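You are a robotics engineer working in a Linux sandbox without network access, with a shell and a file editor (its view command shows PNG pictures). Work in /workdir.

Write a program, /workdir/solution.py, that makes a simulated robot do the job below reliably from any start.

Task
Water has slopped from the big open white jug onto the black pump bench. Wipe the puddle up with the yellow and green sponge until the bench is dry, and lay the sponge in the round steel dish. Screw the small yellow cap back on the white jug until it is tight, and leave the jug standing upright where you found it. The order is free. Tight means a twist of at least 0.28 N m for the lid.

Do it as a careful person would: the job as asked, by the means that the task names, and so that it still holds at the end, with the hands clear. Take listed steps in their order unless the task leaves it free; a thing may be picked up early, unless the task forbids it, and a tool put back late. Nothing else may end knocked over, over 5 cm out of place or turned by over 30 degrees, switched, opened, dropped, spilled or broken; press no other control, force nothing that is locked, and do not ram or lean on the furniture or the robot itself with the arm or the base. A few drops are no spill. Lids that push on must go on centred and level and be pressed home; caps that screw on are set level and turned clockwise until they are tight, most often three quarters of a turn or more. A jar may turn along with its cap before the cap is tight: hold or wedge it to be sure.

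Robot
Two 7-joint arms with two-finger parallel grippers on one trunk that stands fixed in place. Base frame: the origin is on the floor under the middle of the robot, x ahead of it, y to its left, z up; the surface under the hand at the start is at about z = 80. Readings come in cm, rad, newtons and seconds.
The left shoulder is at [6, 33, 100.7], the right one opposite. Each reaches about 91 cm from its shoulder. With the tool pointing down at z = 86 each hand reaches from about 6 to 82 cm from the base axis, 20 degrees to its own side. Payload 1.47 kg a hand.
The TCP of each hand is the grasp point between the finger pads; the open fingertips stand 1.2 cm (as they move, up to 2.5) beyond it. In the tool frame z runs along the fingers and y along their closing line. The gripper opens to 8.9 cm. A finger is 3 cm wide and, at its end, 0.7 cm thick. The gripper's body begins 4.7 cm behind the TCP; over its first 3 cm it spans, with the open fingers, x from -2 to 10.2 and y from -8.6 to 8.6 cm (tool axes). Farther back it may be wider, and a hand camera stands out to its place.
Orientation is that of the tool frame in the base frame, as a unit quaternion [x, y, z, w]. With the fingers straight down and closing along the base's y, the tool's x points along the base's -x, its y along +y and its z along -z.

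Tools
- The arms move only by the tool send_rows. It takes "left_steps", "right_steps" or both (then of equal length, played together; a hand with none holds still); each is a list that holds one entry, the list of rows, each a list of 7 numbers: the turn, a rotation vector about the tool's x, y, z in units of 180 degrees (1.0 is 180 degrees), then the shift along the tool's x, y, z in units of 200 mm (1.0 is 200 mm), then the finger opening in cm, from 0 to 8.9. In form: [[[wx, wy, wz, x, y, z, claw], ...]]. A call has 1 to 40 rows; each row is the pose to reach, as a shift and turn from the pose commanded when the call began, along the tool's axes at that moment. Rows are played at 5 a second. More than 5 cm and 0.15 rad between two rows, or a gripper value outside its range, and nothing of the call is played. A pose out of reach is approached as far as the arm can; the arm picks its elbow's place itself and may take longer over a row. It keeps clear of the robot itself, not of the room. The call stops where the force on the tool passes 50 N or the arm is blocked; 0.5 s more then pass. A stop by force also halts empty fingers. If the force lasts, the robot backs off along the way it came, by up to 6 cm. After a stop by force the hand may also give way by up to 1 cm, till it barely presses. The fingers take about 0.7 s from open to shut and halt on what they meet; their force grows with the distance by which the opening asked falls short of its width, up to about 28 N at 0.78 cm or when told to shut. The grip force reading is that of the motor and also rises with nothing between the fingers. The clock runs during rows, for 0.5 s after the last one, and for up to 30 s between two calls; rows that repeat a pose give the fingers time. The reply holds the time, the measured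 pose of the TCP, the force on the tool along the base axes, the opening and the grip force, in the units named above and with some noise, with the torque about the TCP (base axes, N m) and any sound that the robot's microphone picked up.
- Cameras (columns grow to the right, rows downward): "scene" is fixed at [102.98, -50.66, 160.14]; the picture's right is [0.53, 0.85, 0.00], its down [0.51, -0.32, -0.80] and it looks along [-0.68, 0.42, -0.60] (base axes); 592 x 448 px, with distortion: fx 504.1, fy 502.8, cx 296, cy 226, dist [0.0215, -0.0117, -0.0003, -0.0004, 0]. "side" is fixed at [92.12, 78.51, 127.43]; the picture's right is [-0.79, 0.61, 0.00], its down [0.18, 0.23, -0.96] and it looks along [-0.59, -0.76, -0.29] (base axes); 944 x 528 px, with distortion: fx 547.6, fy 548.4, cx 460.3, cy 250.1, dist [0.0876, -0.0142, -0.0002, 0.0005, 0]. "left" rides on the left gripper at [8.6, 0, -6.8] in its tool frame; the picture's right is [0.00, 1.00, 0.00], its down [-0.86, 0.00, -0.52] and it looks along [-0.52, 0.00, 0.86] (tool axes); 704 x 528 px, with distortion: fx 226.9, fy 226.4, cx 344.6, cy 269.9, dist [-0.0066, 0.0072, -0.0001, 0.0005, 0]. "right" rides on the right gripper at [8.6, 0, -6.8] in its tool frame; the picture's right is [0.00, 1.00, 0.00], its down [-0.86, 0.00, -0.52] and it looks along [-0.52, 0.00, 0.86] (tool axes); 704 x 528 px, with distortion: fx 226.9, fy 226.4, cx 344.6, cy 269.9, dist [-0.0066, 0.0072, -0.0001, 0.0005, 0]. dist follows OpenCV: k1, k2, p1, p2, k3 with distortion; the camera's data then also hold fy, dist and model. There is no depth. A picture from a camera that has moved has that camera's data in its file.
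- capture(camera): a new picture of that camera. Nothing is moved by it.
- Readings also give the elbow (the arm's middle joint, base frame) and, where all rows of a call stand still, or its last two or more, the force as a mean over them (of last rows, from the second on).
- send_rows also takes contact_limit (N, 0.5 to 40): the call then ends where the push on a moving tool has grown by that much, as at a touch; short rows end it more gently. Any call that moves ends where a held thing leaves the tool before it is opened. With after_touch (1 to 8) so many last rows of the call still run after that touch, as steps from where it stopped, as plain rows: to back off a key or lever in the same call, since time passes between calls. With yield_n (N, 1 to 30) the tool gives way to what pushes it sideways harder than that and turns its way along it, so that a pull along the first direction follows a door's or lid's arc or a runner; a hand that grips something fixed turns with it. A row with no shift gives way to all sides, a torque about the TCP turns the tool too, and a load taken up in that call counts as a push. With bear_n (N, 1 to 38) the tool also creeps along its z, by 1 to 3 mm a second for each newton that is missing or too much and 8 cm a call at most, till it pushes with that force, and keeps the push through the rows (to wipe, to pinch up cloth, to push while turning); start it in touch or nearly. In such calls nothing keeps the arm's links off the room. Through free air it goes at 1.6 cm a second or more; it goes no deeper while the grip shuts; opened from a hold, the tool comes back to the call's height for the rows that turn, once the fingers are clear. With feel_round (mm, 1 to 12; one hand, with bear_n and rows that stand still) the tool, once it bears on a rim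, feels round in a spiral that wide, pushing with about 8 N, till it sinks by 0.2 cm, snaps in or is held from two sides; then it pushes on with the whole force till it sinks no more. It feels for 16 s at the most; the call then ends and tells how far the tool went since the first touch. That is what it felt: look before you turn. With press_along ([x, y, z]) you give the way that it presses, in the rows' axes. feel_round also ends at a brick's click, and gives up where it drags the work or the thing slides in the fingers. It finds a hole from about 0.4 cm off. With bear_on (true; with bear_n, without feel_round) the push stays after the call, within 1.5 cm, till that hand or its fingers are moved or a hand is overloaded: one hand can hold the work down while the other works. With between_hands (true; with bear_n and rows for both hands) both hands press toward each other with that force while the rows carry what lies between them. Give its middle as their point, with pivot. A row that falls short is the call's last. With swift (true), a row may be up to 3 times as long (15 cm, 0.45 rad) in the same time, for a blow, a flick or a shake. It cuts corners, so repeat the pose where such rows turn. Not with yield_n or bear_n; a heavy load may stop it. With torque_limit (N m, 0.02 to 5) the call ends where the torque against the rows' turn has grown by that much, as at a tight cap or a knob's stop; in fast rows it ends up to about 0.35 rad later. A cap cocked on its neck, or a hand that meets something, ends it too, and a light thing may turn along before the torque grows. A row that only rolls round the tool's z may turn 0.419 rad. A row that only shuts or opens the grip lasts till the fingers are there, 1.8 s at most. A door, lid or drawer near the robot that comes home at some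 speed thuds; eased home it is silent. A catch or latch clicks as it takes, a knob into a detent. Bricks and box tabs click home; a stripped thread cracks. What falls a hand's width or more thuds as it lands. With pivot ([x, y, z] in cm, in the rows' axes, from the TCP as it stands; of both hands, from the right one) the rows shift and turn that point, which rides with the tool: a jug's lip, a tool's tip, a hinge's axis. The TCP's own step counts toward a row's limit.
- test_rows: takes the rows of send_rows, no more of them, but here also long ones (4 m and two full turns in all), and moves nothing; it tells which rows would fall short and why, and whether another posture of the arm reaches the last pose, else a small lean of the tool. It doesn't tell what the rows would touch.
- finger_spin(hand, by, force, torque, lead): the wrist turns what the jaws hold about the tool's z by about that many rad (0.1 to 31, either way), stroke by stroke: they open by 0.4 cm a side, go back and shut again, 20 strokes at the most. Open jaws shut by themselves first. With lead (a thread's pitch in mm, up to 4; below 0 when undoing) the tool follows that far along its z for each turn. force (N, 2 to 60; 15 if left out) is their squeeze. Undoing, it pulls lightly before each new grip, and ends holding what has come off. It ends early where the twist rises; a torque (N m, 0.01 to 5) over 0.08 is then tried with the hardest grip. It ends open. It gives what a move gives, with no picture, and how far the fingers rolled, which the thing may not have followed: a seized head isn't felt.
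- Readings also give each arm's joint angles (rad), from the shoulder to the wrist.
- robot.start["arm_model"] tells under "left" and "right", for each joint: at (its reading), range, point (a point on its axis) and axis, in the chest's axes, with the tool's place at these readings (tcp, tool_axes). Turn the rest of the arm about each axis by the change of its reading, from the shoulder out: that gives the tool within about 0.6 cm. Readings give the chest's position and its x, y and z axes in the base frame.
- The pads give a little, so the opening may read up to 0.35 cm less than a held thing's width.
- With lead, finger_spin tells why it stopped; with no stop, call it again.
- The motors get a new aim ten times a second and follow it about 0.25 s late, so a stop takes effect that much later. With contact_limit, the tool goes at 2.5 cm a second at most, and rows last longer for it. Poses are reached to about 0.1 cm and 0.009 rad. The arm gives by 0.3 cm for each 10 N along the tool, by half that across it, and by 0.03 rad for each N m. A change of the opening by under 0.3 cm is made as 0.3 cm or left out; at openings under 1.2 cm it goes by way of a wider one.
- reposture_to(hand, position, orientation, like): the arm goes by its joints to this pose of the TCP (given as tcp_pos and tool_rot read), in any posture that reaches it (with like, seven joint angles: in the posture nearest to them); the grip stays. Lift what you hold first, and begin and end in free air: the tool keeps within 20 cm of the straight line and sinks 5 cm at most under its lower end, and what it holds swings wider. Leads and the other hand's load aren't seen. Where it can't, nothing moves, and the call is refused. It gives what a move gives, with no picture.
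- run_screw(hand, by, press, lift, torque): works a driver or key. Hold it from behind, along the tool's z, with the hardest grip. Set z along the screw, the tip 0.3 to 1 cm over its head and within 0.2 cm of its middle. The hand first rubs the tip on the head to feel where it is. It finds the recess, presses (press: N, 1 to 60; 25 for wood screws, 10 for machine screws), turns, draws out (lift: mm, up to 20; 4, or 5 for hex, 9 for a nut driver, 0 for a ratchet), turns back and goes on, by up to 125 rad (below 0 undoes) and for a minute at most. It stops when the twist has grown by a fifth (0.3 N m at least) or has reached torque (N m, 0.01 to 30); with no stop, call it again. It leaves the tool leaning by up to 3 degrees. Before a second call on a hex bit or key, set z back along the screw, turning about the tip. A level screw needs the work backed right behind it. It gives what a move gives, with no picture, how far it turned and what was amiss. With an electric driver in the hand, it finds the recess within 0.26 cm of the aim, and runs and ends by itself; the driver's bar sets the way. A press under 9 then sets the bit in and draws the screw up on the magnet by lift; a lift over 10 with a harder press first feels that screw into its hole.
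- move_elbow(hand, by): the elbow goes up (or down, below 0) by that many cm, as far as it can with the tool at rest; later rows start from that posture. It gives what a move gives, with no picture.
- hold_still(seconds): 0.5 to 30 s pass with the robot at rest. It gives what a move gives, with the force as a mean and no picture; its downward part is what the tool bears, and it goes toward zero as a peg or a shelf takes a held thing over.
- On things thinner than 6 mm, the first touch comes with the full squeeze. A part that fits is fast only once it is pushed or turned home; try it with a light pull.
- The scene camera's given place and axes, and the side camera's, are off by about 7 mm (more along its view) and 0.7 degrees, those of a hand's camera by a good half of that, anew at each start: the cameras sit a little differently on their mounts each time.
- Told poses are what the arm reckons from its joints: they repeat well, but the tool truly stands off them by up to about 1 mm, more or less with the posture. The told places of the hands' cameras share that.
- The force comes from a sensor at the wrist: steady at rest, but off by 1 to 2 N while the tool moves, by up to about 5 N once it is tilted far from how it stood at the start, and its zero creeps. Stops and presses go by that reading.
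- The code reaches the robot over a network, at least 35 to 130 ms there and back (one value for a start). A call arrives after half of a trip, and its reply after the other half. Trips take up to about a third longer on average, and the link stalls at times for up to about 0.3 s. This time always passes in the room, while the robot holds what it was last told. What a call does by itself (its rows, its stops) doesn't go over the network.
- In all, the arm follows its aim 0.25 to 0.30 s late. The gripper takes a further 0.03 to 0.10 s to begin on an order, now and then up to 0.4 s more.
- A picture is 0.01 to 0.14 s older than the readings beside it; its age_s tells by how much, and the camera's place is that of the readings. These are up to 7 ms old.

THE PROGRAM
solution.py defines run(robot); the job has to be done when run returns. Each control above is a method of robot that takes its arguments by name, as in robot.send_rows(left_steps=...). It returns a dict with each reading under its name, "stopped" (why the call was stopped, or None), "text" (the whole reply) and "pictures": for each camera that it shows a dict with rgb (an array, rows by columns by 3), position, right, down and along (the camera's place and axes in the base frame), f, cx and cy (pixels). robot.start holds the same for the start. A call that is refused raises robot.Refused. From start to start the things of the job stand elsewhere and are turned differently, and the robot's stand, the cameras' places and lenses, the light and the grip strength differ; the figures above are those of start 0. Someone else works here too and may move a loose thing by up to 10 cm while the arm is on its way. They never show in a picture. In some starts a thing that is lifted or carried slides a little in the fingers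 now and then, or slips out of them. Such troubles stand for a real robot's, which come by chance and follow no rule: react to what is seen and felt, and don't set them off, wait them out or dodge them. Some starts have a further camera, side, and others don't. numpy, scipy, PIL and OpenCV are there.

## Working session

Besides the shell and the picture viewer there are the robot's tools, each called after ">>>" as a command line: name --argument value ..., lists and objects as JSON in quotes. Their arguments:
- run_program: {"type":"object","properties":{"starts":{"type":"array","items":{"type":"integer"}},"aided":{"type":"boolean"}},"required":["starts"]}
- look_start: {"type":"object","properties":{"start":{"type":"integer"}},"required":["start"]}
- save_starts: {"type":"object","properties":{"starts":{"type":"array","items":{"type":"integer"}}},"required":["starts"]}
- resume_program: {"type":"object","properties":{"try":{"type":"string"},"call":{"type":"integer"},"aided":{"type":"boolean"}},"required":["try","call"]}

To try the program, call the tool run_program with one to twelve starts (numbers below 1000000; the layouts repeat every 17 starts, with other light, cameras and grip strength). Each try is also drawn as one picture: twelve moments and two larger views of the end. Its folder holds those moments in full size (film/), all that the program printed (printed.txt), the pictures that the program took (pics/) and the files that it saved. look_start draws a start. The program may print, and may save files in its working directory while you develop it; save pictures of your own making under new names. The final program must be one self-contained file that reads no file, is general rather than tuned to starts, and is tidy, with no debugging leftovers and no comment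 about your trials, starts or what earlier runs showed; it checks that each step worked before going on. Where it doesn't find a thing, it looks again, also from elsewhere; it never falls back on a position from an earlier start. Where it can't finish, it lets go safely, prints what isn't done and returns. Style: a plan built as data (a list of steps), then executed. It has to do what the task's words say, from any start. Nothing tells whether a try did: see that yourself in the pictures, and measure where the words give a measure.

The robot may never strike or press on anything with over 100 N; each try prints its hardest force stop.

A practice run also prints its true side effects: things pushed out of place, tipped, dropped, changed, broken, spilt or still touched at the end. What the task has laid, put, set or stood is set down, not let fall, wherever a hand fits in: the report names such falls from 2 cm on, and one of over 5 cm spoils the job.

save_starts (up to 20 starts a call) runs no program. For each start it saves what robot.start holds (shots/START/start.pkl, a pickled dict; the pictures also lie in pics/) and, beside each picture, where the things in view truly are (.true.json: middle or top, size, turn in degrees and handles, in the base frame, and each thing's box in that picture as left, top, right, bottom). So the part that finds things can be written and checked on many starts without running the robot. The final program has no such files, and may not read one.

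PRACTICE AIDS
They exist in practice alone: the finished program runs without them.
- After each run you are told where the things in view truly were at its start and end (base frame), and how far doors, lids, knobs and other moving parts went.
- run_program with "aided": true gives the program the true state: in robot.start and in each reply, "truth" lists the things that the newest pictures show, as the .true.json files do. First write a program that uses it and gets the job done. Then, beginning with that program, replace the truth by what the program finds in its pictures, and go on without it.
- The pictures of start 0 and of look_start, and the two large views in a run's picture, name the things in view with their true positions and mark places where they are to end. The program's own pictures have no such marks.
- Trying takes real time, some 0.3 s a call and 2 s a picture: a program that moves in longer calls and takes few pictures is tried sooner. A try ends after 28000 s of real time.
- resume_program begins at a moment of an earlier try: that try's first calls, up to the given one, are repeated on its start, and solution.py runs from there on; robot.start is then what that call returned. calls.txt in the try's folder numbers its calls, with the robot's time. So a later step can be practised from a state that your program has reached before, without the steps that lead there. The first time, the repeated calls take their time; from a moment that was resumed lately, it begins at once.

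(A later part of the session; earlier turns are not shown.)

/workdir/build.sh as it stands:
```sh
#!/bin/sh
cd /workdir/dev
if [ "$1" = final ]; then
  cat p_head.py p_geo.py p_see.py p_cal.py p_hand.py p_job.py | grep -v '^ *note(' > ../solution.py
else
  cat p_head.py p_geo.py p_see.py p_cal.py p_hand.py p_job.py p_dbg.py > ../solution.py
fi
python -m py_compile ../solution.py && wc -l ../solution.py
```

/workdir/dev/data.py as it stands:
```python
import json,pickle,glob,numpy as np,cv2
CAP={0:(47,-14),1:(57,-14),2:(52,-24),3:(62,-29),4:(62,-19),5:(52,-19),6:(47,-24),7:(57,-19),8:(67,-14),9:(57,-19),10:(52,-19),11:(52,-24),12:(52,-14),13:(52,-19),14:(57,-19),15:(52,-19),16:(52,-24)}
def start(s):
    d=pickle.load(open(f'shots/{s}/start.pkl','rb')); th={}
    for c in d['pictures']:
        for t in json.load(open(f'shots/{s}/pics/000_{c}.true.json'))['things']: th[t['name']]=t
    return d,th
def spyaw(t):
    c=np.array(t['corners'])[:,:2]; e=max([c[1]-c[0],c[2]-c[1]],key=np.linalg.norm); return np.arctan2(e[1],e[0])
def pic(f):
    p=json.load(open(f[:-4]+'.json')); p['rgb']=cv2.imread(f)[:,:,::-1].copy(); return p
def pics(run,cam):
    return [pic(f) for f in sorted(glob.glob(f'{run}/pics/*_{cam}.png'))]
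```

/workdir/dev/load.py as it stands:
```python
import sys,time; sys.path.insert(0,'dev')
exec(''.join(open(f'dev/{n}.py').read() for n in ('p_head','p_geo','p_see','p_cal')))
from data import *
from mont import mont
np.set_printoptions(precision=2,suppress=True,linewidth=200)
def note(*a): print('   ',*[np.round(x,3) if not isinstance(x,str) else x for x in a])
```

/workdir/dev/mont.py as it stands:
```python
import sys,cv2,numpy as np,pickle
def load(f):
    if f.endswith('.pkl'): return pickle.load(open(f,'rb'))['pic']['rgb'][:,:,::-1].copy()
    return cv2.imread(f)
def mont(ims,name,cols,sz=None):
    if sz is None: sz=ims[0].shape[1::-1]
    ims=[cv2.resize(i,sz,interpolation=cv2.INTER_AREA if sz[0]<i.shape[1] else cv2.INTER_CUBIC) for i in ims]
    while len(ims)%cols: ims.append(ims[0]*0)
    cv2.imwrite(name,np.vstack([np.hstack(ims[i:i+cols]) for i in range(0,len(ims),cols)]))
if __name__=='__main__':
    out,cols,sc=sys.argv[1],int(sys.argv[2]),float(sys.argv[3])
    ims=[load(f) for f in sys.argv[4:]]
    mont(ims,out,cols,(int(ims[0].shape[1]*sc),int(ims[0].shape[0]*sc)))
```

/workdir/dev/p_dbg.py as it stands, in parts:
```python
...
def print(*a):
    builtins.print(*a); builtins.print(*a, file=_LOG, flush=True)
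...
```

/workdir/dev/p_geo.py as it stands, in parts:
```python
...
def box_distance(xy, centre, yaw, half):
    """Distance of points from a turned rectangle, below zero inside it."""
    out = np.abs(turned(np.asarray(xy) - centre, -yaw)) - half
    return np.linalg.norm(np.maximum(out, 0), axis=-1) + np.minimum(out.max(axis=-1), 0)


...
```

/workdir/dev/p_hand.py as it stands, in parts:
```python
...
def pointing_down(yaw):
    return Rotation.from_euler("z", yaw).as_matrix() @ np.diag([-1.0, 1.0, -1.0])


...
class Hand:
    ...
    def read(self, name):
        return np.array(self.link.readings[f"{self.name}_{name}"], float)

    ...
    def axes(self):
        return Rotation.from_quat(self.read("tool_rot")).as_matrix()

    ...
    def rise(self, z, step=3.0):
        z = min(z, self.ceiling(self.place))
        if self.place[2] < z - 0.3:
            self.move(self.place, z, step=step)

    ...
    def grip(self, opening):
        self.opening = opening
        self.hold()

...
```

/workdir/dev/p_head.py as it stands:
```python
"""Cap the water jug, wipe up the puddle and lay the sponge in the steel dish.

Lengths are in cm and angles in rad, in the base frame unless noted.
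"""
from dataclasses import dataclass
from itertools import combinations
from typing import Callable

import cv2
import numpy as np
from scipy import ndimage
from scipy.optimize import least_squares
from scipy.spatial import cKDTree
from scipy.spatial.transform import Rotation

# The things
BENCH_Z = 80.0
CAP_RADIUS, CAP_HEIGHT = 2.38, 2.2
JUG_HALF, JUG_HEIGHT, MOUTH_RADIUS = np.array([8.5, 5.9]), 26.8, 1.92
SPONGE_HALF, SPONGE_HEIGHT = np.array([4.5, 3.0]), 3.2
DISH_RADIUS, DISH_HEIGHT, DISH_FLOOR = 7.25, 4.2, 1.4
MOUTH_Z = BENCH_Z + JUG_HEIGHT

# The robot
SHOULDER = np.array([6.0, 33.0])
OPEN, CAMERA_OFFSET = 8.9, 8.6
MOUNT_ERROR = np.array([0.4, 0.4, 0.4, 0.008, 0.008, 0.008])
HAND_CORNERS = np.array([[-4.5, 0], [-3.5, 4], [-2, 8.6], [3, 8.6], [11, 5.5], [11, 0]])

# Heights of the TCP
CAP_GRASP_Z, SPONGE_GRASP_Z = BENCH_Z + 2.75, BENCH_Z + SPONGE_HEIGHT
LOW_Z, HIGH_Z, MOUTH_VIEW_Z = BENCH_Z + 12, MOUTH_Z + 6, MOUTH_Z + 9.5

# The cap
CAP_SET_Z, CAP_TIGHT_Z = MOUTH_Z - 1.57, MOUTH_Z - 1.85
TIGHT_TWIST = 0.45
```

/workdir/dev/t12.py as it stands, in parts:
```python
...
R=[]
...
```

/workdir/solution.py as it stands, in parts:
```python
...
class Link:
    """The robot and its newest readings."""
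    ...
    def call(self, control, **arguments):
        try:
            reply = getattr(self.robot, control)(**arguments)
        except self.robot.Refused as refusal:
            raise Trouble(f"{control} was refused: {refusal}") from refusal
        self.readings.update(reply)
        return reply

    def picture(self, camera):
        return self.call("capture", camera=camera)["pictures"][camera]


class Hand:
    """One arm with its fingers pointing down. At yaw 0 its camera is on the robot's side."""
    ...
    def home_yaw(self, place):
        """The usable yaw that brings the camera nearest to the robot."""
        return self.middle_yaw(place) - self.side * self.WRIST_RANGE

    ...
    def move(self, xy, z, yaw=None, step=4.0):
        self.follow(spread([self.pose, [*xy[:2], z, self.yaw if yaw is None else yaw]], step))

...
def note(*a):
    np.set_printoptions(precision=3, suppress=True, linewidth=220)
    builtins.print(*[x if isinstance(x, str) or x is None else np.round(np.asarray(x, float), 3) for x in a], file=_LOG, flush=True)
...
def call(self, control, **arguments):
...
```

View /workdir/pics/a.png

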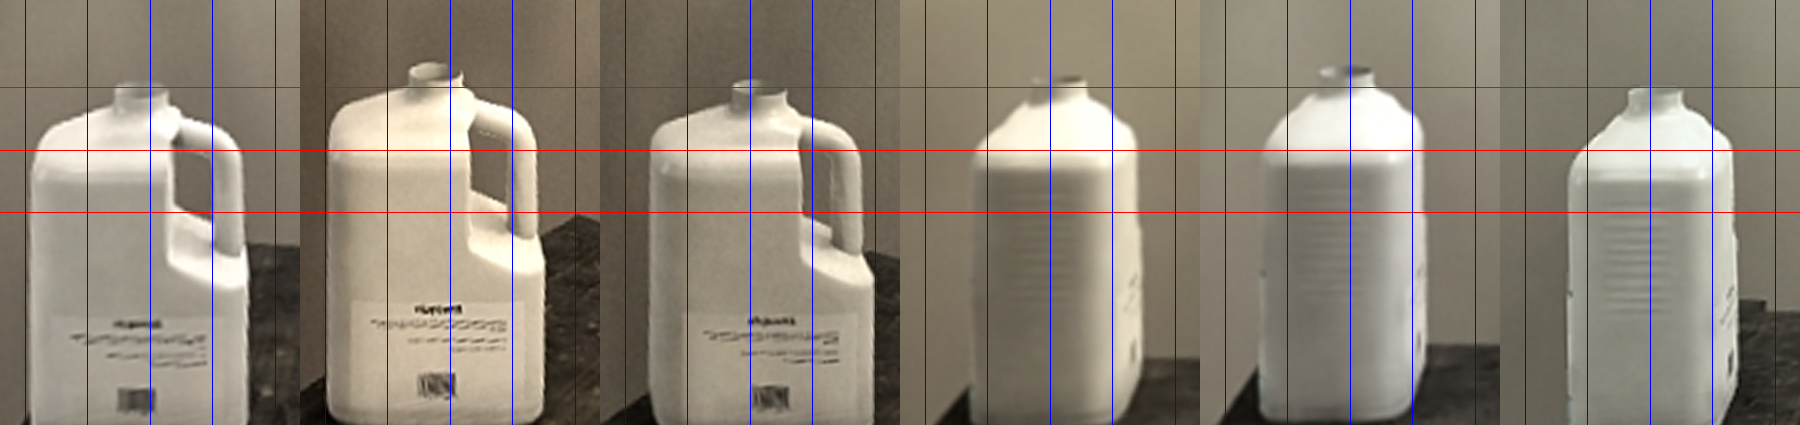

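```bash
cd /workdir; cat > dev/p_arm.py <<'E'


# ---------------------------------------------------------------- the arm's shape

class Arm:
    """Kinematics of one arm, and balls that enclose its forearm, wrist and hand."""

    # Along the forearm from the wrist, out to the arm's own side, radius
    FOREARM = np.array([[0, -2.5, 4.8], [0, 4.2, 5.0], [-5, 4.5, 5.0], [-10, 4, 4.8], [-15, 1.5, 4.8], [-21, 0, 5.0]])
    # Place in the tool's axes, radius
    HAND = np.array([[0, 0, -24, 4.5], [0, 0, -19, 4.5], [0, 0, -14.5, 4.7], [0, 3, -10.5, 4], [0, -3, -10.5, 4],
                     [0, 6, -5, 2.6], [0, -6, -5, 2.6], [0, 2.5, -6.5, 3], [0, -2.5, -6.5, 3],
                     [4.5, 0, -8.5, 3], [8.5, 0, -8, 3.3]])

    def __init__(self, model, chest, side):
        self.side, self.rest, self.ranges = side, np.array(model["at"]), np.array(model["range"])
        self.points = np.array([*model["point"], model["tcp"]]) + chest
        self.hinges = np.array(model["axis"]) / np.linalg.norm(model["axis"], axis=1, keepdims=True)
        self.tool = Rotation.from_matrix(np.transpose(model["tool_axes"])).as_matrix()

    def chain(self, joints):
        """A point on each joint's axis and the TCP, the joints' axes, and the tool's axes."""
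        points, hinges, tool = self.points.copy(), self.hinges.copy(), self.tool
        for k, angle in enumerate(joints - self.rest):
            turn = cv2.Rodrigues(hinges[k] * angle)[0]
            points[k + 1:] = points[k] + (points[k + 1:] - points[k]) @ turn.T
            hinges[k + 1:], tool = hinges[k + 1:] @ turn.T, turn @ tool
        return points, hinges, tool

    def solve(self, place, axes, swing, joints):
        """Joint angles near the given ones for this pose, with the forearm rolled to swing; None if out of reach."""
        joints, free = np.array(joints, float), [0, 1, 2, 3, 5, 6]
        joints[4] = swing
        for _ in range(40):
            points, hinges, tool = self.chain(joints)
            error = np.append((place - points[7]) / 30, cv2.Rodrigues(axes @ tool.T)[0])
            if np.linalg.norm(error) < 1e-3:
                inside = np.all((joints > self.ranges[:, 0] + 0.1) & (joints < self.ranges[:, 1] - 0.1))
                return joints if inside and joints[3] < 3.0 else None
            slopes = np.hstack([np.cross(hinges, points[7] - points[:7]) / 30, hinges])[free].T
            change = np.linalg.solve(slopes.T @ slopes + 1e-3 * np.eye(6), slopes.T @ error)
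            joints[free] += change / max(1.0, np.abs(change).max() / 0.4)
        return None

    def forearm_balls(self, joints):
        points, hinges, _ = self.chain(joints)
        return points[5] + self.FOREARM[:, :2] @ [hinges[4], self.side * hinges[5]], self.FOREARM[:, 2]

    def hand_balls(self, place, axes):
        return place + self.HAND[:, :3] @ axes.T, self.HAND[:, 3]


def jug_gap(centres, radii, jug, jug_yaw):
    """The least gap between the balls and the jug's body or neck."""
    def gap(level, top):
        above = centres[..., 2] - top
        return np.hypot(np.maximum(level, 0), np.maximum(above, 0)) + np.minimum(np.maximum(level, above), 0)

    body = gap(box_distance(centres[..., :2], jug, jug_yaw, JUG_HALF - 2), MOUTH_Z - 5.5) - 2
    neck = gap(np.linalg.norm(centres[..., :2] - jug, axis=-1), MOUTH_Z - 2) - 2.6
    return np.min(np.minimum(body, neck) - radii)
E
sed -i "s/'p_cal')/'p_cal','p_arm','p_hand')/" dev/load.py; sed -i 's/p_cal.py p_hand.py/p_cal.py p_arm.py p_hand.py/' build.sh
cat > dev/t16.py <<'E'
exec(open('dev/load.py').read())
d,th=start(4); A=Arm(d['arm_model']['right'],np.array(d['chest position']),-1)
for q in ([0.494,0.52,-0.298,1.721,0.194,0.929,-1.283],[ 1.11,0.897,-1.131,1.709,0.895,1.141,-0.471]):
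    q=np.array(q); print(A.chain(q)[0][7],A.chain(q)[2].round(2).tolist(),jug_gap(*A.forearm_balls(q),np.array([51.7,-30]),np.radians(-10)))
t0=time.time()
for s in range(17):
    d,th=start(s); J=np.array(th['water jug']['centre'][:2]); jy=np.radians(th['water jug']['yaw'])
    out=[]
    for h,side,xy,z in (('right',-1,CAP[s],82.75),('left',1,th['sponge']['centre'][:2],83.2),('right',-1,th['sponge']['centre'][:2],83.2)):
        A=Arm(d['arm_model'][h],np.array(d['chest position']),side); r=[]
        sh=np.array(xy)-SHOULDER*[1,side]; yaw=np.arctan2(sh[1],sh[0])+np.pi
        for sw in (-.4,0,.4,.8,1.2):
            q=A.solve(np.array([*xy,z]),pointing_down(yaw),sw,[.4,.3,0,2,0,.8,0])
            r.append(np.nan if q is None else min(jug_gap(*A.forearm_balls(q),J,jy),20))
        out.append(np.round(r,1))
    print(s,*out)
print(time.time()-t0)
E
python dev/t16.py
```

```text
[ 62.46 -18.99  84.5 ] [[0.17, 0.99, -0.0], [0.99, -0.17, 0.01], [0.01, -0.0, -1.0]] 0.5268854219764059
[ 61.93 -19.14  82.76] [[0.98, 0.18, 0.0], [0.18, -0.98, 0.0], [0.0, -0.0, -1.0]] 1.018914705432092
0 [11.5 13.3 15.1 17.3 19.2] [20 20 20 20 20] [20 20 20 20 20]
1 [0.4 1.2 2.7 4.4 5.7] [ 8.3  9.8 10.6 11.6 13.6] [ 9.1 10.5 12.2 14.2 15.9]
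2 [2.6 3.6 5.4 7.4 9.2] [ 3.1  5.1  7.   9.  11.3] [ 7.2  9.2 11.5 13.9 15.8]
3 [1.1 1.4 2.1 3.1 4.2] [ 8.4 10.6 12.7 14.7 15.6] [ 7.5  8.7 10.6 12.6 14.3]
4 [-1.3 -0.6 -0.   0.9  1.8] [-3.3 -1.2  0.8  2.9  5.4] [0.5 0.9 1.8 3.3 4.7]
5 [12.7 14.3 16.2 18.1 19.8] [20 20 20 20 20] [20 20 20 20 20]
6 [-0.9 -0.3  1.1  2.8  4.4] [1.2 1.6 1.2 0.7 1.9] [ 5.4  7.3  9.6 12.  14.2]
7 [ 6.1  7.3  8.5 10.2 11.6] [20 20 20 20 20] [14.7 16.8 18.7 20.  20. ]
8 [1.9 1.9 2.4 3.3 4.1] [16.5 17.9 16.8 15.9 15.4] [ 6.8  8.4  9.7 10.9 11.7]
9 [10.6 12.2 14.2 16.2 17.8] [20 20 20 20 20] [19.4 20.  20.  20.  20. ]
10 [12.2 14.  16.3 18.6 20. ] [20 20 20 20 20] [20 20 20 20 20]
11 [14.5 16.5 18.8 20.  20. ] [12.3 13.2 13.7 14.1 15.1] [17.8 19.7 20.  20.  20. ]
12 [ 8.1  9.7 11.7 13.8 15.5] [3.5 4.6 5.  5.2 6.2] [ 8.5 10.7 13.1 15.5 17.5]
13 [-0.4  0.6  2.3  4.1  5.6] [ 7.3  8.9 10.2 11.7 14.1] [ 9.5 11.1 13.1 15.4 17.3]
14 [ 4.6  5.8  7.7  9.6 11.2] [ 3.9  5.3  6.5  8.  10. ] [ 9.8 12.  14.4 16.8 18.6]
15 [13.4 15.5 17.3 19.4 20. ] [20 20 20 20 20] [20 20 20 20 20]
16 [-0.2 -0.4  0.4  2.   3.4] [2.7 3.9 4.6 5.7 7.8] [ 5.5  6.8  8.8 11.1 13.2]
0.27539610862731934
```

```bash
cd /workdir; cat > dev/x.sh <<'E'
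#!/bin/sh
# build with an experiment file that overrides run()
cd /workdir; ./build.sh >/dev/null; cat dev/$1 >> solution.py; python -m py_compile solution.py
E
chmod +x dev/x.sh
cat > dev/e7.py <<'E'

def run(robot):
    link=Link(robot); R=Hand(link,'right'); L=Hand(link,'left'); R.opening=7.0
    link.picture('side'); link.picture('scene')
    note(R.place,R.read('contact_force'),R.read('joint angles'))
    L.move([38,12],108,L.home_yaw(np.array([38,12.]))+0.6); L.move([38,6],96)
    # tilt the left camera to look along -y
    for k in range(1):
        link.call('send_rows',left_steps=[[[0,-0.045*i,0,0,0,0,8.9] for i in range(1,8)]])
    link.picture('left')
E
dev/x.sh e7.py
```

```text
(no output)
```

>>> resume_program --try "011_start4" --call 11

```text
start 4: the program ran to its end; ended at 32 s after 6 calls; force stops 0; side effects: water jug is still touched; sponge was laid on the spill, not wiped over it; picture: runs/012_start4/film.png
truly, at the start (base frame, cm): sponge middle [53.3, -14.2, 81.6]; steel parts dish middle [55.4, 41.7, 82.1], turned 131.0 degrees; water jug middle [51.7, -30.0, 93.4], turned -10.0 degrees
truly, at the end (base frame, cm): sponge middle [53.3, -14.2, 81.6]; steel parts dish middle [55.4, 41.7, 82.1], turned 131.0 degrees; water jug middle [51.7, -30.0, 93.4], turned -10.0 degrees; lid middle [62.0, -19.0, 81.1], turned 90.0 degrees; nut driver middle [72.8, -27.8, 81.6], turned 94.0 degrees; gauge coupler first cam lever middle [71.0, -5.9, 81.8], turned to 0.0 degrees (shut 0.0, open 125.0); gauge coupler second cam lever middle [76.0, -5.7, 81.8], turned to 0.0 degrees (shut 0.0, open 125.0); gauge coupler middle [73.2, -1.0, 82.7], turned -177.0 degrees; test valve lever middle [71.6, 1.5, 84.5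], turned to 0.0 degrees (shut 0.0, open 90.0); hose clamp middle [82.2, 6.1, 80.9], turned -170.0 degrees; spare clamp screw middle [85.7, 2.9, 80.9], turned to 0.0 degrees (shut 0.0, open 720.0); hose clamp middle [87.1, 1.7, 80.9], turned 100.0 degrees; clamp tray middle [85.0, 6.5, 81.5], turned 90.0 degrees; dust cap second cam lever middle [69.9, 14.8, 81.8], turned to -0.0 degrees (shut 0.0, open 125.0); dust cap first cam lever middle [74.9, 13.9, 81.8], turned to -0.0 degrees (shut 0.0, open 125.0); dust cap middle [72.5, 15.1, 81.8], turned -10.0 degrees
truly, parts that move: gauge coupler first cam lever turns from 0 (shut) to 125 (open) degrees: 0 at the start, 0 to 0 on the way, 0 at the end; test valve lever turns from 0 (shut) to 90 (open) degrees: 0 at the start, 0 to 0 on the way, 0 at the end; gauge coupler second cam lever turns from 0 (shut) to 125 (open) degrees: 0 at the start, 0 to 0 on the way, 0 at the end; spare clamp screw turns from 0 (shut) to 720 (open) degrees: 0 at the start, 0 to 0 on the way, 0 at the end; dust cap second cam lever turns from 0 (shut) to 125 (open) degrees: -0 at the start, -0 to -0 on the way, -0 at the end; dust cap first cam lever turns from 0 (shut) to 125 (open) degrees: -0 at the start, -0 to -0 on the way, -0 at the end
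```

```bash
cd /workdir; cat runs/012_start4/log.txt | cut -c1-200; ls runs/012_start4/pics; python dev/mont.py pics/a.png 2 1 $(ls runs/012_start4/pics/*side.png | tail -1) $(ls runs/012_start4/pics/*left.png | tail -1)
```

```text
  [1] pic side None
  [2] pic scene None
[ 62.82 -19.    84.43] [0.3 0.  0.3] [ 0.501  0.513 -0.302  1.749  0.194  0.873 -1.288]
  [6] pic left [38.02, 5.92, 96.03]
017_side.json
017_side.png
018_scene.json
018_scene.png
023_left.json
023_left.png
```

View /workdir/pics/a.png

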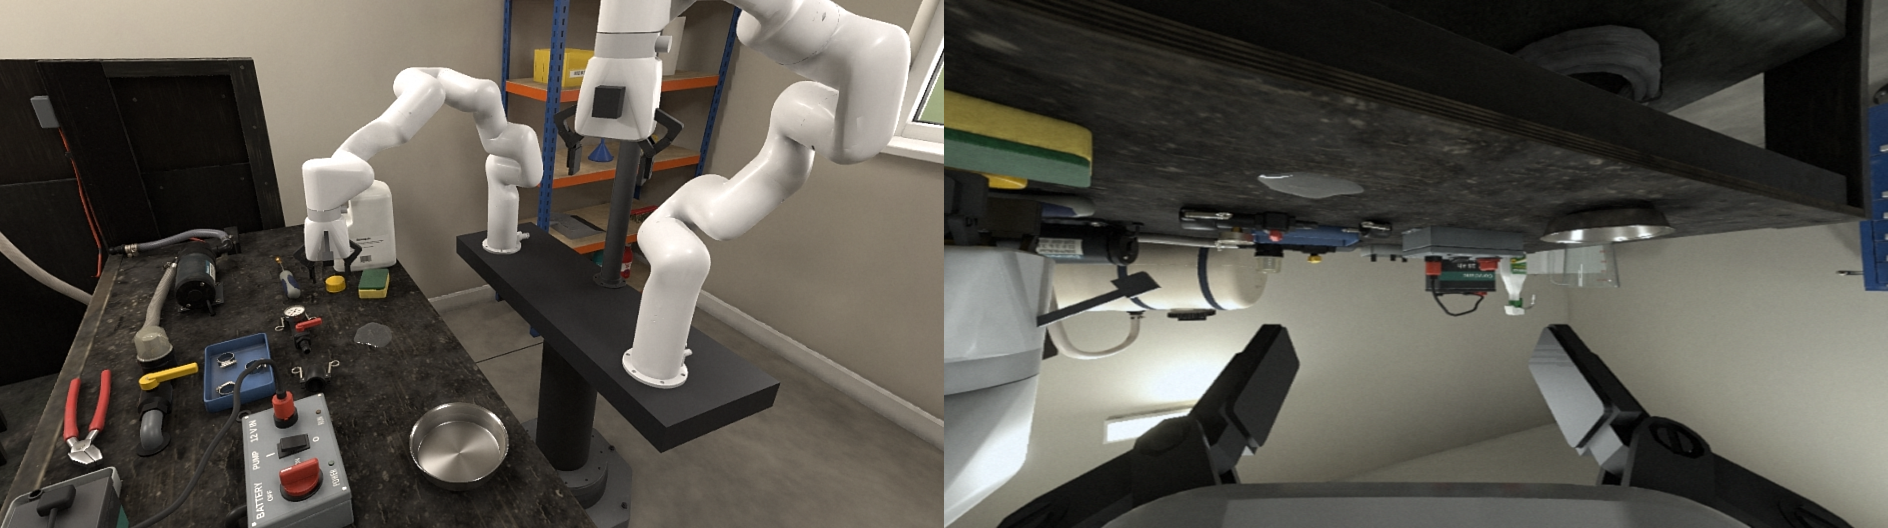

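```bash
cd /workdir; cat > dev/t16.py <<'E'
exec(open('dev/load.py').read())
d,th=start(4); A=Arm(d['arm_model']['left'],np.array(d['chest position']),1)
print(d['arm_model']['left'])
xy=[53.3,-14.2]; sh=np.array(xy)-SHOULDER; yaw=np.arctan2(sh[1],sh[0])+np.pi
for sw in (-.4,0,.4):
    q=A.solve(np.array([*xy,83.2]),pointing_down(yaw),sw,[.4,.3,0,2,0,.8,0]); print(q,A.chain(q)[0][5],A.forearm_balls(q)[0][:3].round(1).tolist())
d,th=start(4); A=Arm(d['arm_model']['right'],np.array(d['chest position']),-1)
q=np.array([ 0.501,0.513,-0.302,1.749,0.194,0.873,-1.288]); c,r=A.forearm_balls(q)
for a,b in zip(c,r): print(a,b,jug_gap(a[None],b,np.array([51.7,-30]),np.radians(-10)))
E
python dev/t16.py
```

```text
{'at': [0.72902, -0.19792, 0.07732, 1.48039, 0.01536, 1.85843, -2.33246], 'range': [[-3.05433, 3.05433], [-2.02458, 2.05949], [-3.05433, 3.05433], [-0.05236, 3.15905], [-3.05433, 3.05433], [-1.65806, 3.10669], [-3.05433, 3.05433]], 'point': [[6.0, 33.0, 0.0], [6.0, 33.0, 0.0], [1.7, 36.84, 28.73], [5.26, 33.11, 29.76], [26.32, 10.85, 46.9], [26.32, 10.85, 46.9], [31.57, 5.35, 37.2]], 'axis': [[0.0, 0.0, -1.0], [0.6661, 0.7459, 0.0], [0.1466, -0.1309, -0.9805], [0.7206, 0.6932, 0.0152], [-0.6617, 0.6941, -0.2836], [0.7237, 0.6901, 0.0005], [-0.0004, -0.0004, 1.0]], 'slides': [False, False, False, False, False, False, False], 'tcp': [31.57, 5.36, 22.22], 'tool_axes': [[-1.0, 0.0001, -0.0004], [0.0001, 1.0, 0.0004], [0.0004, 0.0004, -1.0]]}
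[ 0.49  0.89  0.47  1.2  -0.4   1.14  0.19] [ 49.05  -7.87 107.88] [[47.0, -9.3, 107.9], [52.5, -5.5, 107.9], [55.3, -9.1, 105.8]]
[ 0.78  0.83  0.    1.21  0.    1.1  -0.  ] [ 47.92  -8.82 107.88] [[46.2, -10.6, 107.9], [50.9, -5.8, 107.9], [54.2, -8.8, 105.6]]
[ 1.08  0.89 -0.47  1.2   0.4   1.14 -0.19] [ 46.98  -9.96 107.88] [[45.6, -12.0, 107.9], [49.3, -6.5, 107.9], [53.3, -8.8, 105.8]]
[ 54.19 -17.66 108.69] 4.8 4.604801645613031
[ 54.96 -24.32 108.65] 5.0 0.0013212173769368007
[ 51.08 -25.09 111.73] 5.0 0.916542917423353
[ 47.11 -25.06 114.81] 4.8 4.667030900729681
[ 42.91 -23.05 117.9 ] 4.8 9.838671315141962
[ 38.04 -22.13 121.61] 5.0 14.991406797029999
```

```bash
cd /workdir; sed -i 's/@ \[hinges\[4\], self.side \* hinges\[5\]\]/@ [-hinges[4], hinges[5]] * self.side/' dev/p_arm.py; grep -n "FOREARM\[" dev/p_arm.py
cat > dev/e7.py <<'E'

def run(robot):
    link=Link(robot); R=Hand(link,'right'); R.opening=0.0
    if 'right_tcp_pos' not in link.readings: link.call('hold_still',seconds=0.5)
    note(R.place,R.read('contact_force'))
    r=link.call('send_rows',right_steps=[[[0,0,0,0,0,0,0]]*3],bear_n=8,feel_round=5)
    note(r['text'])
    link.picture('right')
    r=link.call('hold_still',seconds=0.5); note(R.place,R.read('contact_force'),R.read('moment'))
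    R.grip(6.5); note(R.place,R.read('contact_force'),R.read('moment')); link.picture('right'); link.picture('side')
    R.grip(0); note(R.place,R.read('contact_force'),R.read('moment'),R.read('gripper_width')); link.picture('right')
    y0=R.yaw
    for a in (1.2,1.2,1.2,0.4,0.2,0.1,0.1,0.1,0.1,0.05,0.05,0.05):
        n=int(np.ceil(a/0.14))
        rows=[[0,0,a*min(i,n)/n/np.pi,0,0,0,0] for i in range(1,n+4)]
        link.call('send_rows',right_steps=[rows],bear_n=12)
        note(y0-R.yaw,R.place,R.read('contact_force'),R.read('moment'))
        if a<0.2:
            link.call('send_rows',right_steps=[[[0,0,0,0,0,0,0]]*3],bear_n=12); note('   ',y0-R.yaw,R.read('contact_force'),R.read('moment'))
            link.picture('right')
    R.grip(7); R.rise(116); link.picture('right')
E
dev/x.sh e7.py
```

```text
47:        return points[5] + self.FOREARM[:, :2] @ [-hinges[4], hinges[5]] * self.side, self.FOREARM[:, 2]
```

>>> resume_program --try "011_start3" --call 24 --aided true

```text
start 3: the program ran to its end; ended at 92 s after 37 calls; force stops 0; side effects: sponge was laid on the spill, not wiped over it; picture: runs/013_start3/film.png
truly, at the start (base frame, cm): sponge middle [53.1, -15.5, 81.6]; steel parts dish middle [54.8, 43.7, 82.1], turned -81.0 degrees; water jug middle [51.3, -43.4, 93.4], turned -39.0 degrees
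truly, at the end (base frame, cm): sponge middle [53.1, -15.5, 81.6]; steel parts dish middle [54.8, 43.7, 82.1], turned -81.0 degrees; water jug middle [51.3, -43.3, 93.4], turned -40.0 degrees; lid middle [51.3, -43.3, 106.0], turned -132.0 degrees; nut driver middle [72.8, -37.8, 81.6], turned 94.0 degrees
truly, parts that move: gauge coupler first cam lever turns from 0 (shut) to 125 (open) degrees: 0 at the start, 0 to 0 on the way, 0 at the end; gauge coupler second cam lever turns from 0 (shut) to 125 (open) degrees: 0 at the start, 0 to 0 on the way, 0 at the end; test valve lever turns from 0 (shut) to 90 (open) degrees: 0 at the start, 0 to 0 on the way, 0 at the end; spare clamp screw turns from 0 (shut) to 720 (open) degrees: 0 at the start, 0 to 0 on the way, 0 at the end; dust cap second cam lever turns from 0 (shut) to 125 (open) degrees: -0 at the start, -0 to -0 on the way, -0 at the end; dust cap first cam lever turns from 0 (shut) to 125 (open) degrees: -0 at the start, -0 to -0 on the way, -0 at the end; gauge needle turns from 0 (shut) to 270 (open) degrees: 0 at the start, 0 to 0 on the way, 0 at the end; pump outlet clamp screw turns from 0 (shut) to 720 (open) degrees: 630 at the start, 630 to 630 on the way, 630 at the end
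```

```bash
cd /workdir; cat runs/013_start3/log.txt | cut -c1-260
```

```text
[ 51.47 -43.41 109.53] [-0.3  0.1  0.5]
  [1] t=54.4 stopped in row 3 (right hand): it sank and bears again, or is held from two sides; the commanded pose is now the measured one
clock: 54.4
left_tcp_pos: [29.99, 37.97, 122.01]
left_tool_rot: [-0.295, 0.956, 0.001, 0.001]
left_contact_force: [0.0, 0.2, 0.0]
left_mean force: [0.08, -0.06, 0.11]
left_moment: [-0.02, 0.01, 0.0]
left_gripper_width: 8.89
left_gripper_force: 0.1
left_joint angles: [0.007, -0.621, -0.106, 1.834, -0.068, 1.925, -2.644]
left_elbow: [-6.8, 33.7, 127.58]
right_tcp_pos: [51.21, -43.29, 107.98]
right_tool_rot: [0.302, 0.953, -0.002, 0.001]
right_contact_force: [0.2, -0.3, 0.9]
right_mean force: [-0.64, -0.46, 6.54]
right_moment: [-0.03, -0.05, -0.01]
right_gripper_width: 4.73
right_gripper_force: 27.2
right_joint angles: [0.986, -0.134, -1.129, 1.775, -0.127, 1.422, -2.649]
right_elbow: [8.99, -37.01, 130.0]
right joints allow a turn about the tool's z of: [5.76, -1.047]
the right tool went since the first touch: [-0.21, 0.12, -1.53]
chest position: [0.02, 0.0, 100.69]
chest axes: [[1.0, 0.0, 0.0], [0.0, 1.0, 0.0], [0.0, 0.0, 1.0]]
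stopped in row 3 (right hand): it sank and bears again, or is held from two sides; the commanded pose is now the measured one
  [2] pic right [51.21, -43.29, 107.98] ('sponge', [53.1, -15.5, 81.6], None, None) ('steel ', [54.8, 43.7, 82.1], -81.0, 0) ('water ', [51.3, -43.3, 93.4], -40.0, 0) ('lid', [51.3, -43.3, 106.3], 139.0, 0)
[ 51.21 -43.29 107.98] [-0.4  0.2  0.6] [-0.08 -0.05  0.  ]
[ 51.21 -43.29 107.98] [-0.2  0.2  0.4] [-0.03 -0.03  0.  ]
  [5] pic right [51.21, -43.29, 107.98]
  [6] pic side None
[ 51.21 -43.29 107.99] [-0.2  0.2  0.6] [-0.02 -0.05  0.  ] 4.73
  [8] pic right [51.21, -43.29, 107.99]
1.204 [ 51.27 -43.3  107.91] [-2.9  0.6 13.1] [-0.12  0.35  0.02]
2.398 [ 51.3  -43.33 107.85] [ 0.  -0.2 11.9] [0.29 0.32 0.04]
3.598 [ 51.26 -43.36 107.76] [-4.6 -1.1 11.3] [ 0.12 -0.16  0.01]
4.004 [ 51.24 -43.35 107.74] [-3.6 -0.7 12.9] [0.03 0.05 0.  ]
4.198 [ 51.24 -43.36 107.73] [-4.8  0.5 13.1] [-0.14 -0.1   0.02]
4.294 [ 51.23 -43.36 107.72] [-5.5 -0.2 12.8] [-0.17 -0.24  0.13]
    4.296 [-5.3  0.2 12.7] [-0.15 -0.24  0.14]
  [16] pic right [51.23, -43.36, 107.73] ('lid', [51.3, -43.3, 106.1], -107.0, 0)
4.392 [ 51.23 -43.37 107.72] [-4.1 -0.4 12.8] [-0.24 -0.08  0.25]
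    4.392 [-3.6 -1.  11. ] [-0.16 -0.05  0.21]
  [19] pic right [51.23, -43.37, 107.73] ('lid', [51.3, -43.3, 106.1], -113.0, 0)
4.493 [ 51.22 -43.36 107.72] [-3.4 -0.5 12.8] [-0.06  0.05  0.36]
    4.493 [-4.1  0.  12.3] [-0.2  -0.04  0.32]
  [22] pic right [51.22, -43.36, 107.72] ('lid', [51.3, -43.3, 106.1], -119.0, 0)
4.59 [ 51.21 -43.36 107.72] [-3.7 -0.3 11.4] [-0.23 -0.08  0.44]
    4.59 [-3.8 -0.4 12.8] [-0.18  0.01  0.44]
  [25] pic right [51.22, -43.36, 107.72] ('lid', [51.3, -43.3, 106.1], -124.0, 0)
4.638 [ 51.21 -43.36 107.72] [-4.5 -0.4 13.1] [-0.22 -0.01  0.45]
    4.638 [-4.1 -0.7 12.9] [-0.2  -0.02  0.45]
  [28] pic right [51.22, -43.36, 107.73] ('lid', [51.3, -43.3, 106.1], -127.0, 0)
4.688 [ 51.21 -43.36 107.73] [-4.2 -0.8 12.8] [-0.23 -0.02  0.48]
    4.688 [-4.2 -0.9 12.8] [-0.22 -0.02  0.46]
  [31] pic right [51.21, -43.36, 107.73] ('lid', [51.3, -43.3, 106.0], -130.0, 0)
4.736 [ 51.23 -43.33 107.73] [-5.7  0.4 13.1] [-0.23 -0.06  0.45]
    4.736 [-5.8  0.4 13.1] [-0.21 -0.06  0.44]
  [34] pic right [51.23, -43.33, 107.73] ('lid', [51.3, -43.3, 106.0], -132.0, 0)
  [37] pic right [51.34, -43.3, 115.25]
```

```bash
cd /workdir/dev; ls -la; cat build.sh x.sh load.py; cat p_head.py p_geo.py
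```

```text
total 192
drwxr-xr-x 2 agent agent  4096 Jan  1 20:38 .
drwxr-xr-x 8 agent agent  4096 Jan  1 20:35 ..
-rw-r--r-- 1 agent agent   292 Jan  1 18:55 common.py
-rw-r--r-- 1 agent agent   777 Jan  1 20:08 data.py
-rw-r--r-- 1 agent agent  1233 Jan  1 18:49 e1.py
-rw-r--r-- 1 agent agent  1476 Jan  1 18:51 e2.py
-rw-r--r-- 1 agent agent   492 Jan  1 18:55 e3.py
-rw-r--r-- 1 agent agent  1499 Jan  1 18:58 e4.py
-rw-r--r-- 1 agent agent   470 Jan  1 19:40 e5.py
-rw-r--r-- 1 agent agent  1401 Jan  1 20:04 e6.py
-rw-r--r-- 1 agent agent  1218 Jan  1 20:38 e7.py
-rw-r--r-- 1 agent agent  3378 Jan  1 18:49 lib0.py
-rw-r--r-- 1 agent agent   334 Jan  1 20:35 load.py
-rw-r--r-- 1 agent agent   688 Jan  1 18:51 mont.py
-rw-r--r-- 1 agent agent  3337 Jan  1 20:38 p_arm.py
-rw-r--r-- 1 agent agent 10459 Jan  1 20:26 p_cal.py
-rw-r--r-- 1 agent agent  6380 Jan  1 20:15 p_cal_old.py
-rw-r--r-- 1 agent agent  1255 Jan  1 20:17 p_dbg.py
-rw-r--r-- 1 agent agent  5196 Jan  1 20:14 p_geo.py
-rw-r--r-- 1 agent agent  5476 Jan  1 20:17 p_hand.py
-rw-r--r-- 1 agent agent  1177 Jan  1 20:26 p_head.py
-rw-r--r-- 1 agent agent 14988 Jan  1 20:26 p_job.py
-rw-r--r-- 1 agent agent  3676 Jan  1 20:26 p_see.py
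-rw-r--r-- 1 agent agent   580 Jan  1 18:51 t1.py
-rw-r--r-- 1 agent agent   915 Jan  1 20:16 t10.py
-rw-r--r-- 1 agent agent   664 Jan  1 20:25 t11.py
-rw-r--r-- 1 agent agent  1136 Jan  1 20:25 t12.py
-rw-r--r-- 1 agent agent   345 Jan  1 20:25 t13.py
-rw-r--r-- 1 agent agent  1483 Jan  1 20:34 t14.py
-rw-r--r-- 1 agent agent  1135 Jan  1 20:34 t15.py
-rw-r--r-- 1 agent agent   637 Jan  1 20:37 t16.py
-rw-r--r-- 1 agent agent   704 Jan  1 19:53 t2.py
-rw-r--r-- 1 agent agent   760 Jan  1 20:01 t3.py
-rw-r--r-- 1 agent agent   764 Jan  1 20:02 t4.py
-rw-r--r-- 1 agent agent  1028 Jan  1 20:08 t5.py
-rw-r--r-- 1 agent agent   967 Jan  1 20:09 t6.py
-rw-r--r-- 1 agent agent   948 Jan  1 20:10 t7.py
-rw-r--r-- 1 agent agent   875 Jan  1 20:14 t8.py
-rw-r--r-- 1 agent agent  1227 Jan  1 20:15 t9.py
-rwxr-xr-x 1 agent agent   159 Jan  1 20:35 x.sh
#!/bin/sh
# build with an experiment file that overrides run()
cd /workdir; ./build.sh >/dev/null; cat dev/$1 >> solution.py; python -m py_compile solution.py
import sys,time; sys.path.insert(0,'dev')
exec(''.join(open(f'dev/{n}.py').read() for n in ('p_head','p_geo','p_see','p_cal','p_arm','p_hand')))
from data import *
from mont import mont
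np.set_printoptions(precision=2,suppress=True,linewidth=200)
def note(*a): print('   ',*[np.round(x,3) if not isinstance(x,str) else x for x in a])
"""Cap the water jug, wipe up the puddle and lay the sponge in the steel dish.

Lengths are in cm and angles in rad, in the base frame unless noted.
"""
from dataclasses import dataclass
from itertools import combinations
from typing import Callable

import cv2
import numpy as np
from scipy import ndimage
from scipy.optimize import least_squares
from scipy.spatial import cKDTree
from scipy.spatial.transform import Rotation

# The things
BENCH_Z = 80.0
CAP_RADIUS, CAP_HEIGHT = 2.38, 2.2
JUG_HALF, JUG_HEIGHT, MOUTH_RADIUS = np.array([8.5, 5.9]), 26.8, 1.92
SPONGE_HALF, SPONGE_HEIGHT = np.array([4.5, 3.0]), 3.2
DISH_RADIUS, DISH_HEIGHT, DISH_FLOOR = 7.25, 4.2, 1.4
MOUTH_Z = BENCH_Z + JUG_HEIGHT

# The robot
SHOULDER = np.array([6.0, 33.0])
OPEN, CAMERA_OFFSET = 8.9, 8.6
MOUNT_ERROR = np.array([0.4, 0.4, 0.4, 0.008, 0.008, 0.008])
HAND_CORNERS = np.array([[-4.5, 0], [-3.5, 4], [-2, 8.6], [3, 8.6], [11, 5.5], [11, 0]])

# Heights of the TCP
CAP_GRASP_Z, SPONGE_GRASP_Z = BENCH_Z + 2.75, BENCH_Z + SPONGE_HEIGHT
LOW_Z, HIGH_Z, MOUTH_VIEW_Z = BENCH_Z + 12, MOUTH_Z + 6, MOUTH_Z + 9.5

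# The cap
CAP_SET_Z, CAP_TIGHT_Z = MOUTH_Z - 1.57, MOUTH_Z - 1.85
TIGHT_TWIST = 0.45


# ---------------------------------------------------------------- geometry and pictures

def wrap(angle):
    return (angle + np.pi) % (2 * np.pi) - np.pi


def heading(angle):
    return np.stack([np.cos(angle), np.sin(angle)], axis=-1)


def turned(xy, angle):
    c, s = np.cos(angle), np.sin(angle)
    return np.asarray(xy) @ np.array([[c, s], [-s, c]])


def at_height(xy, z):
    xy = np.asarray(xy, float)[..., :2]
    return np.concatenate([xy, np.broadcast_to(z, xy.shape[:-1])[..., None]], axis=-1)


def circle(count):
    return heading(np.arange(count) * 2 * np.pi / count)


def box_distance(xy, centre, yaw, half):
    """Distance of points from a turned rectangle, below zero inside it."""
    out = np.abs(turned(np.asarray(xy) - centre, -yaw)) - half
    return np.linalg.norm(np.maximum(out, 0), axis=-1) + np.minimum(out.max(axis=-1), 0)


class Grid:
    """Square cells on a level plane: rows run along x, columns along y."""

    def __init__(self, centre, half, step):
        self.step = step
        counts = np.round(np.broadcast_to(half, 2) / step).astype(int)
        axes = [c + step * np.arange(-n, n + 1) for c, n in zip(centre, counts)]
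        self.xy = np.stack(np.meshgrid(*axes, indexing="ij"), axis=-1)

    def blur(self, image, sigma):
        return cv2.GaussianBlur(image.astype(np.float32), (0, 0), sigma / self.step)

    def ring_mean(self, image, inner, outer):
        n = int(outer / self.step) + 1
        radius = np.hypot(*np.mgrid[-n:n + 1, -n:n + 1]) * self.step
        kernel = ((radius >= inner) & (radius <= outer)).astype(np.float32)
        return cv2.filter2D(image.astype(np.float32), -1, kernel / kernel.sum())

    def shifted(self, image, offset):
        """The image's value at each cell's place plus the offset."""
        move = np.float32([[1, 0, -offset[1] / self.step], [0, 1, -offset[0] / self.step]])
        return cv2.warpAffine(image, move, image.shape[1::-1], borderMode=cv2.BORDER_REPLICATE)

    def peak(self, score):
        cell = np.unravel_index(np.argmax(score), score.shape)
        return self.xy[cell], float(score[cell])


WORK_AREA = Grid((50, 0), (28, 72), 0.4)


class View:
    """One picture with its camera. Colours are given as multiples of the bench's colour."""

    def __init__(self, picture, on_hand, mount=np.zeros(6)):
        self.on_hand = on_hand
        self.matrix = np.array([[picture["f"], 0, picture["cx"]],
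                                [0, picture.get("fy", picture["f"]), picture["cy"]], [0, 0, 1.0]])
        self.dist = np.asarray(picture.get("dist", np.zeros(5)), float)
        self.told_place = np.asarray(picture["position"], float)
        self.told_axes = np.array([picture[k] for k in ("right", "down", "along")], float).T
        self.set_mount(mount)
        self.raw = self.rgb = np.asarray(picture["rgb"], np.float32)
        colours, seen = self.sample(at_height(WORK_AREA.xy[20:-20:3, 30:-30:3], BENCH_Z))
        colours = colours[seen] if seen.sum() > 50 else self.raw[::8, ::8].reshape(-1, 3)
        self.rgb = self.raw / np.maximum(np.percentile(colours, 35, axis=0), 5).astype(np.float32)

    def set_mount(self, mount):
        """Correct the told camera pose by a shift and a rotation vector in its own axes."""
        self.place = self.told_place + self.told_axes @ mount[:3]
        self.axes = self.told_axes @ Rotation.from_rotvec(mount[3:]).as_matrix()

    def project(self, points):
        """Pixels of the points, and which of them are in the picture and clear of the hand."""
        local = (np.asarray(points, float) - self.place) @ self.axes
        depth = np.maximum(local[..., 2], 1e-3)
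        x, y = np.clip(local[..., 0] / depth, -2, 2), np.clip(local[..., 1] / depth, -2, 2)
        k1, k2, p1, p2, k3 = self.dist
        r2 = x * x + y * y
        gain = 1 + r2 * (k1 + r2 * (k2 + r2 * k3))
        u = (x * gain + 2 * p1 * x * y + p2 * (r2 + 2 * x * x)) * self.matrix[0, 0] + self.matrix[0, 2]
        v = (y * gain + 2 * p2 * x * y + p1 * (r2 + 2 * y * y)) * self.matrix[1, 1] + self.matrix[1, 2]
        height, width = self.raw.shape[:2]
        seen = (local[..., 2] > 1) & (u > 1) & (u < width - 2) & (v > 1) & (v < height - 2)
        seen &= (y < 0.25) if self.on_hand else (r2 < 1.2)
        return np.stack([u, v], axis=-1), seen

    def rays(self, pixels):
        """Directions of the pixels in the camera's own axes."""
        flat = cv2.undistortPoints(np.asarray(pixels, float).reshape(-1, 1, 2), self.matrix, self.dist)
        return at_height(flat.reshape(-1, 2), 1.0)

    def hit(self, rays, z):
        rays = rays @ self.axes.T
        return (self.place + rays * (z - self.place[2]) / rays[:, 2:])[:, :2]

    def sample(self, points):
        pixels, seen = self.project(points)
        pixels = pixels.astype(np.float32).reshape(-1, seen.shape[-1], 2)
        colours = cv2.remap(self.rgb, pixels, None, cv2.INTER_LINEAR, borderMode=cv2.BORDER_REPLICATE)
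        return colours.reshape(*seen.shape, 3), seen

    def top(self, grid, height=0.0):
        """The picture as seen from above, on the plane at this height over the bench."""
        return self.sample(at_height(grid.xy, BENCH_Z + height))

cat: build.sh: No such file or directory
```

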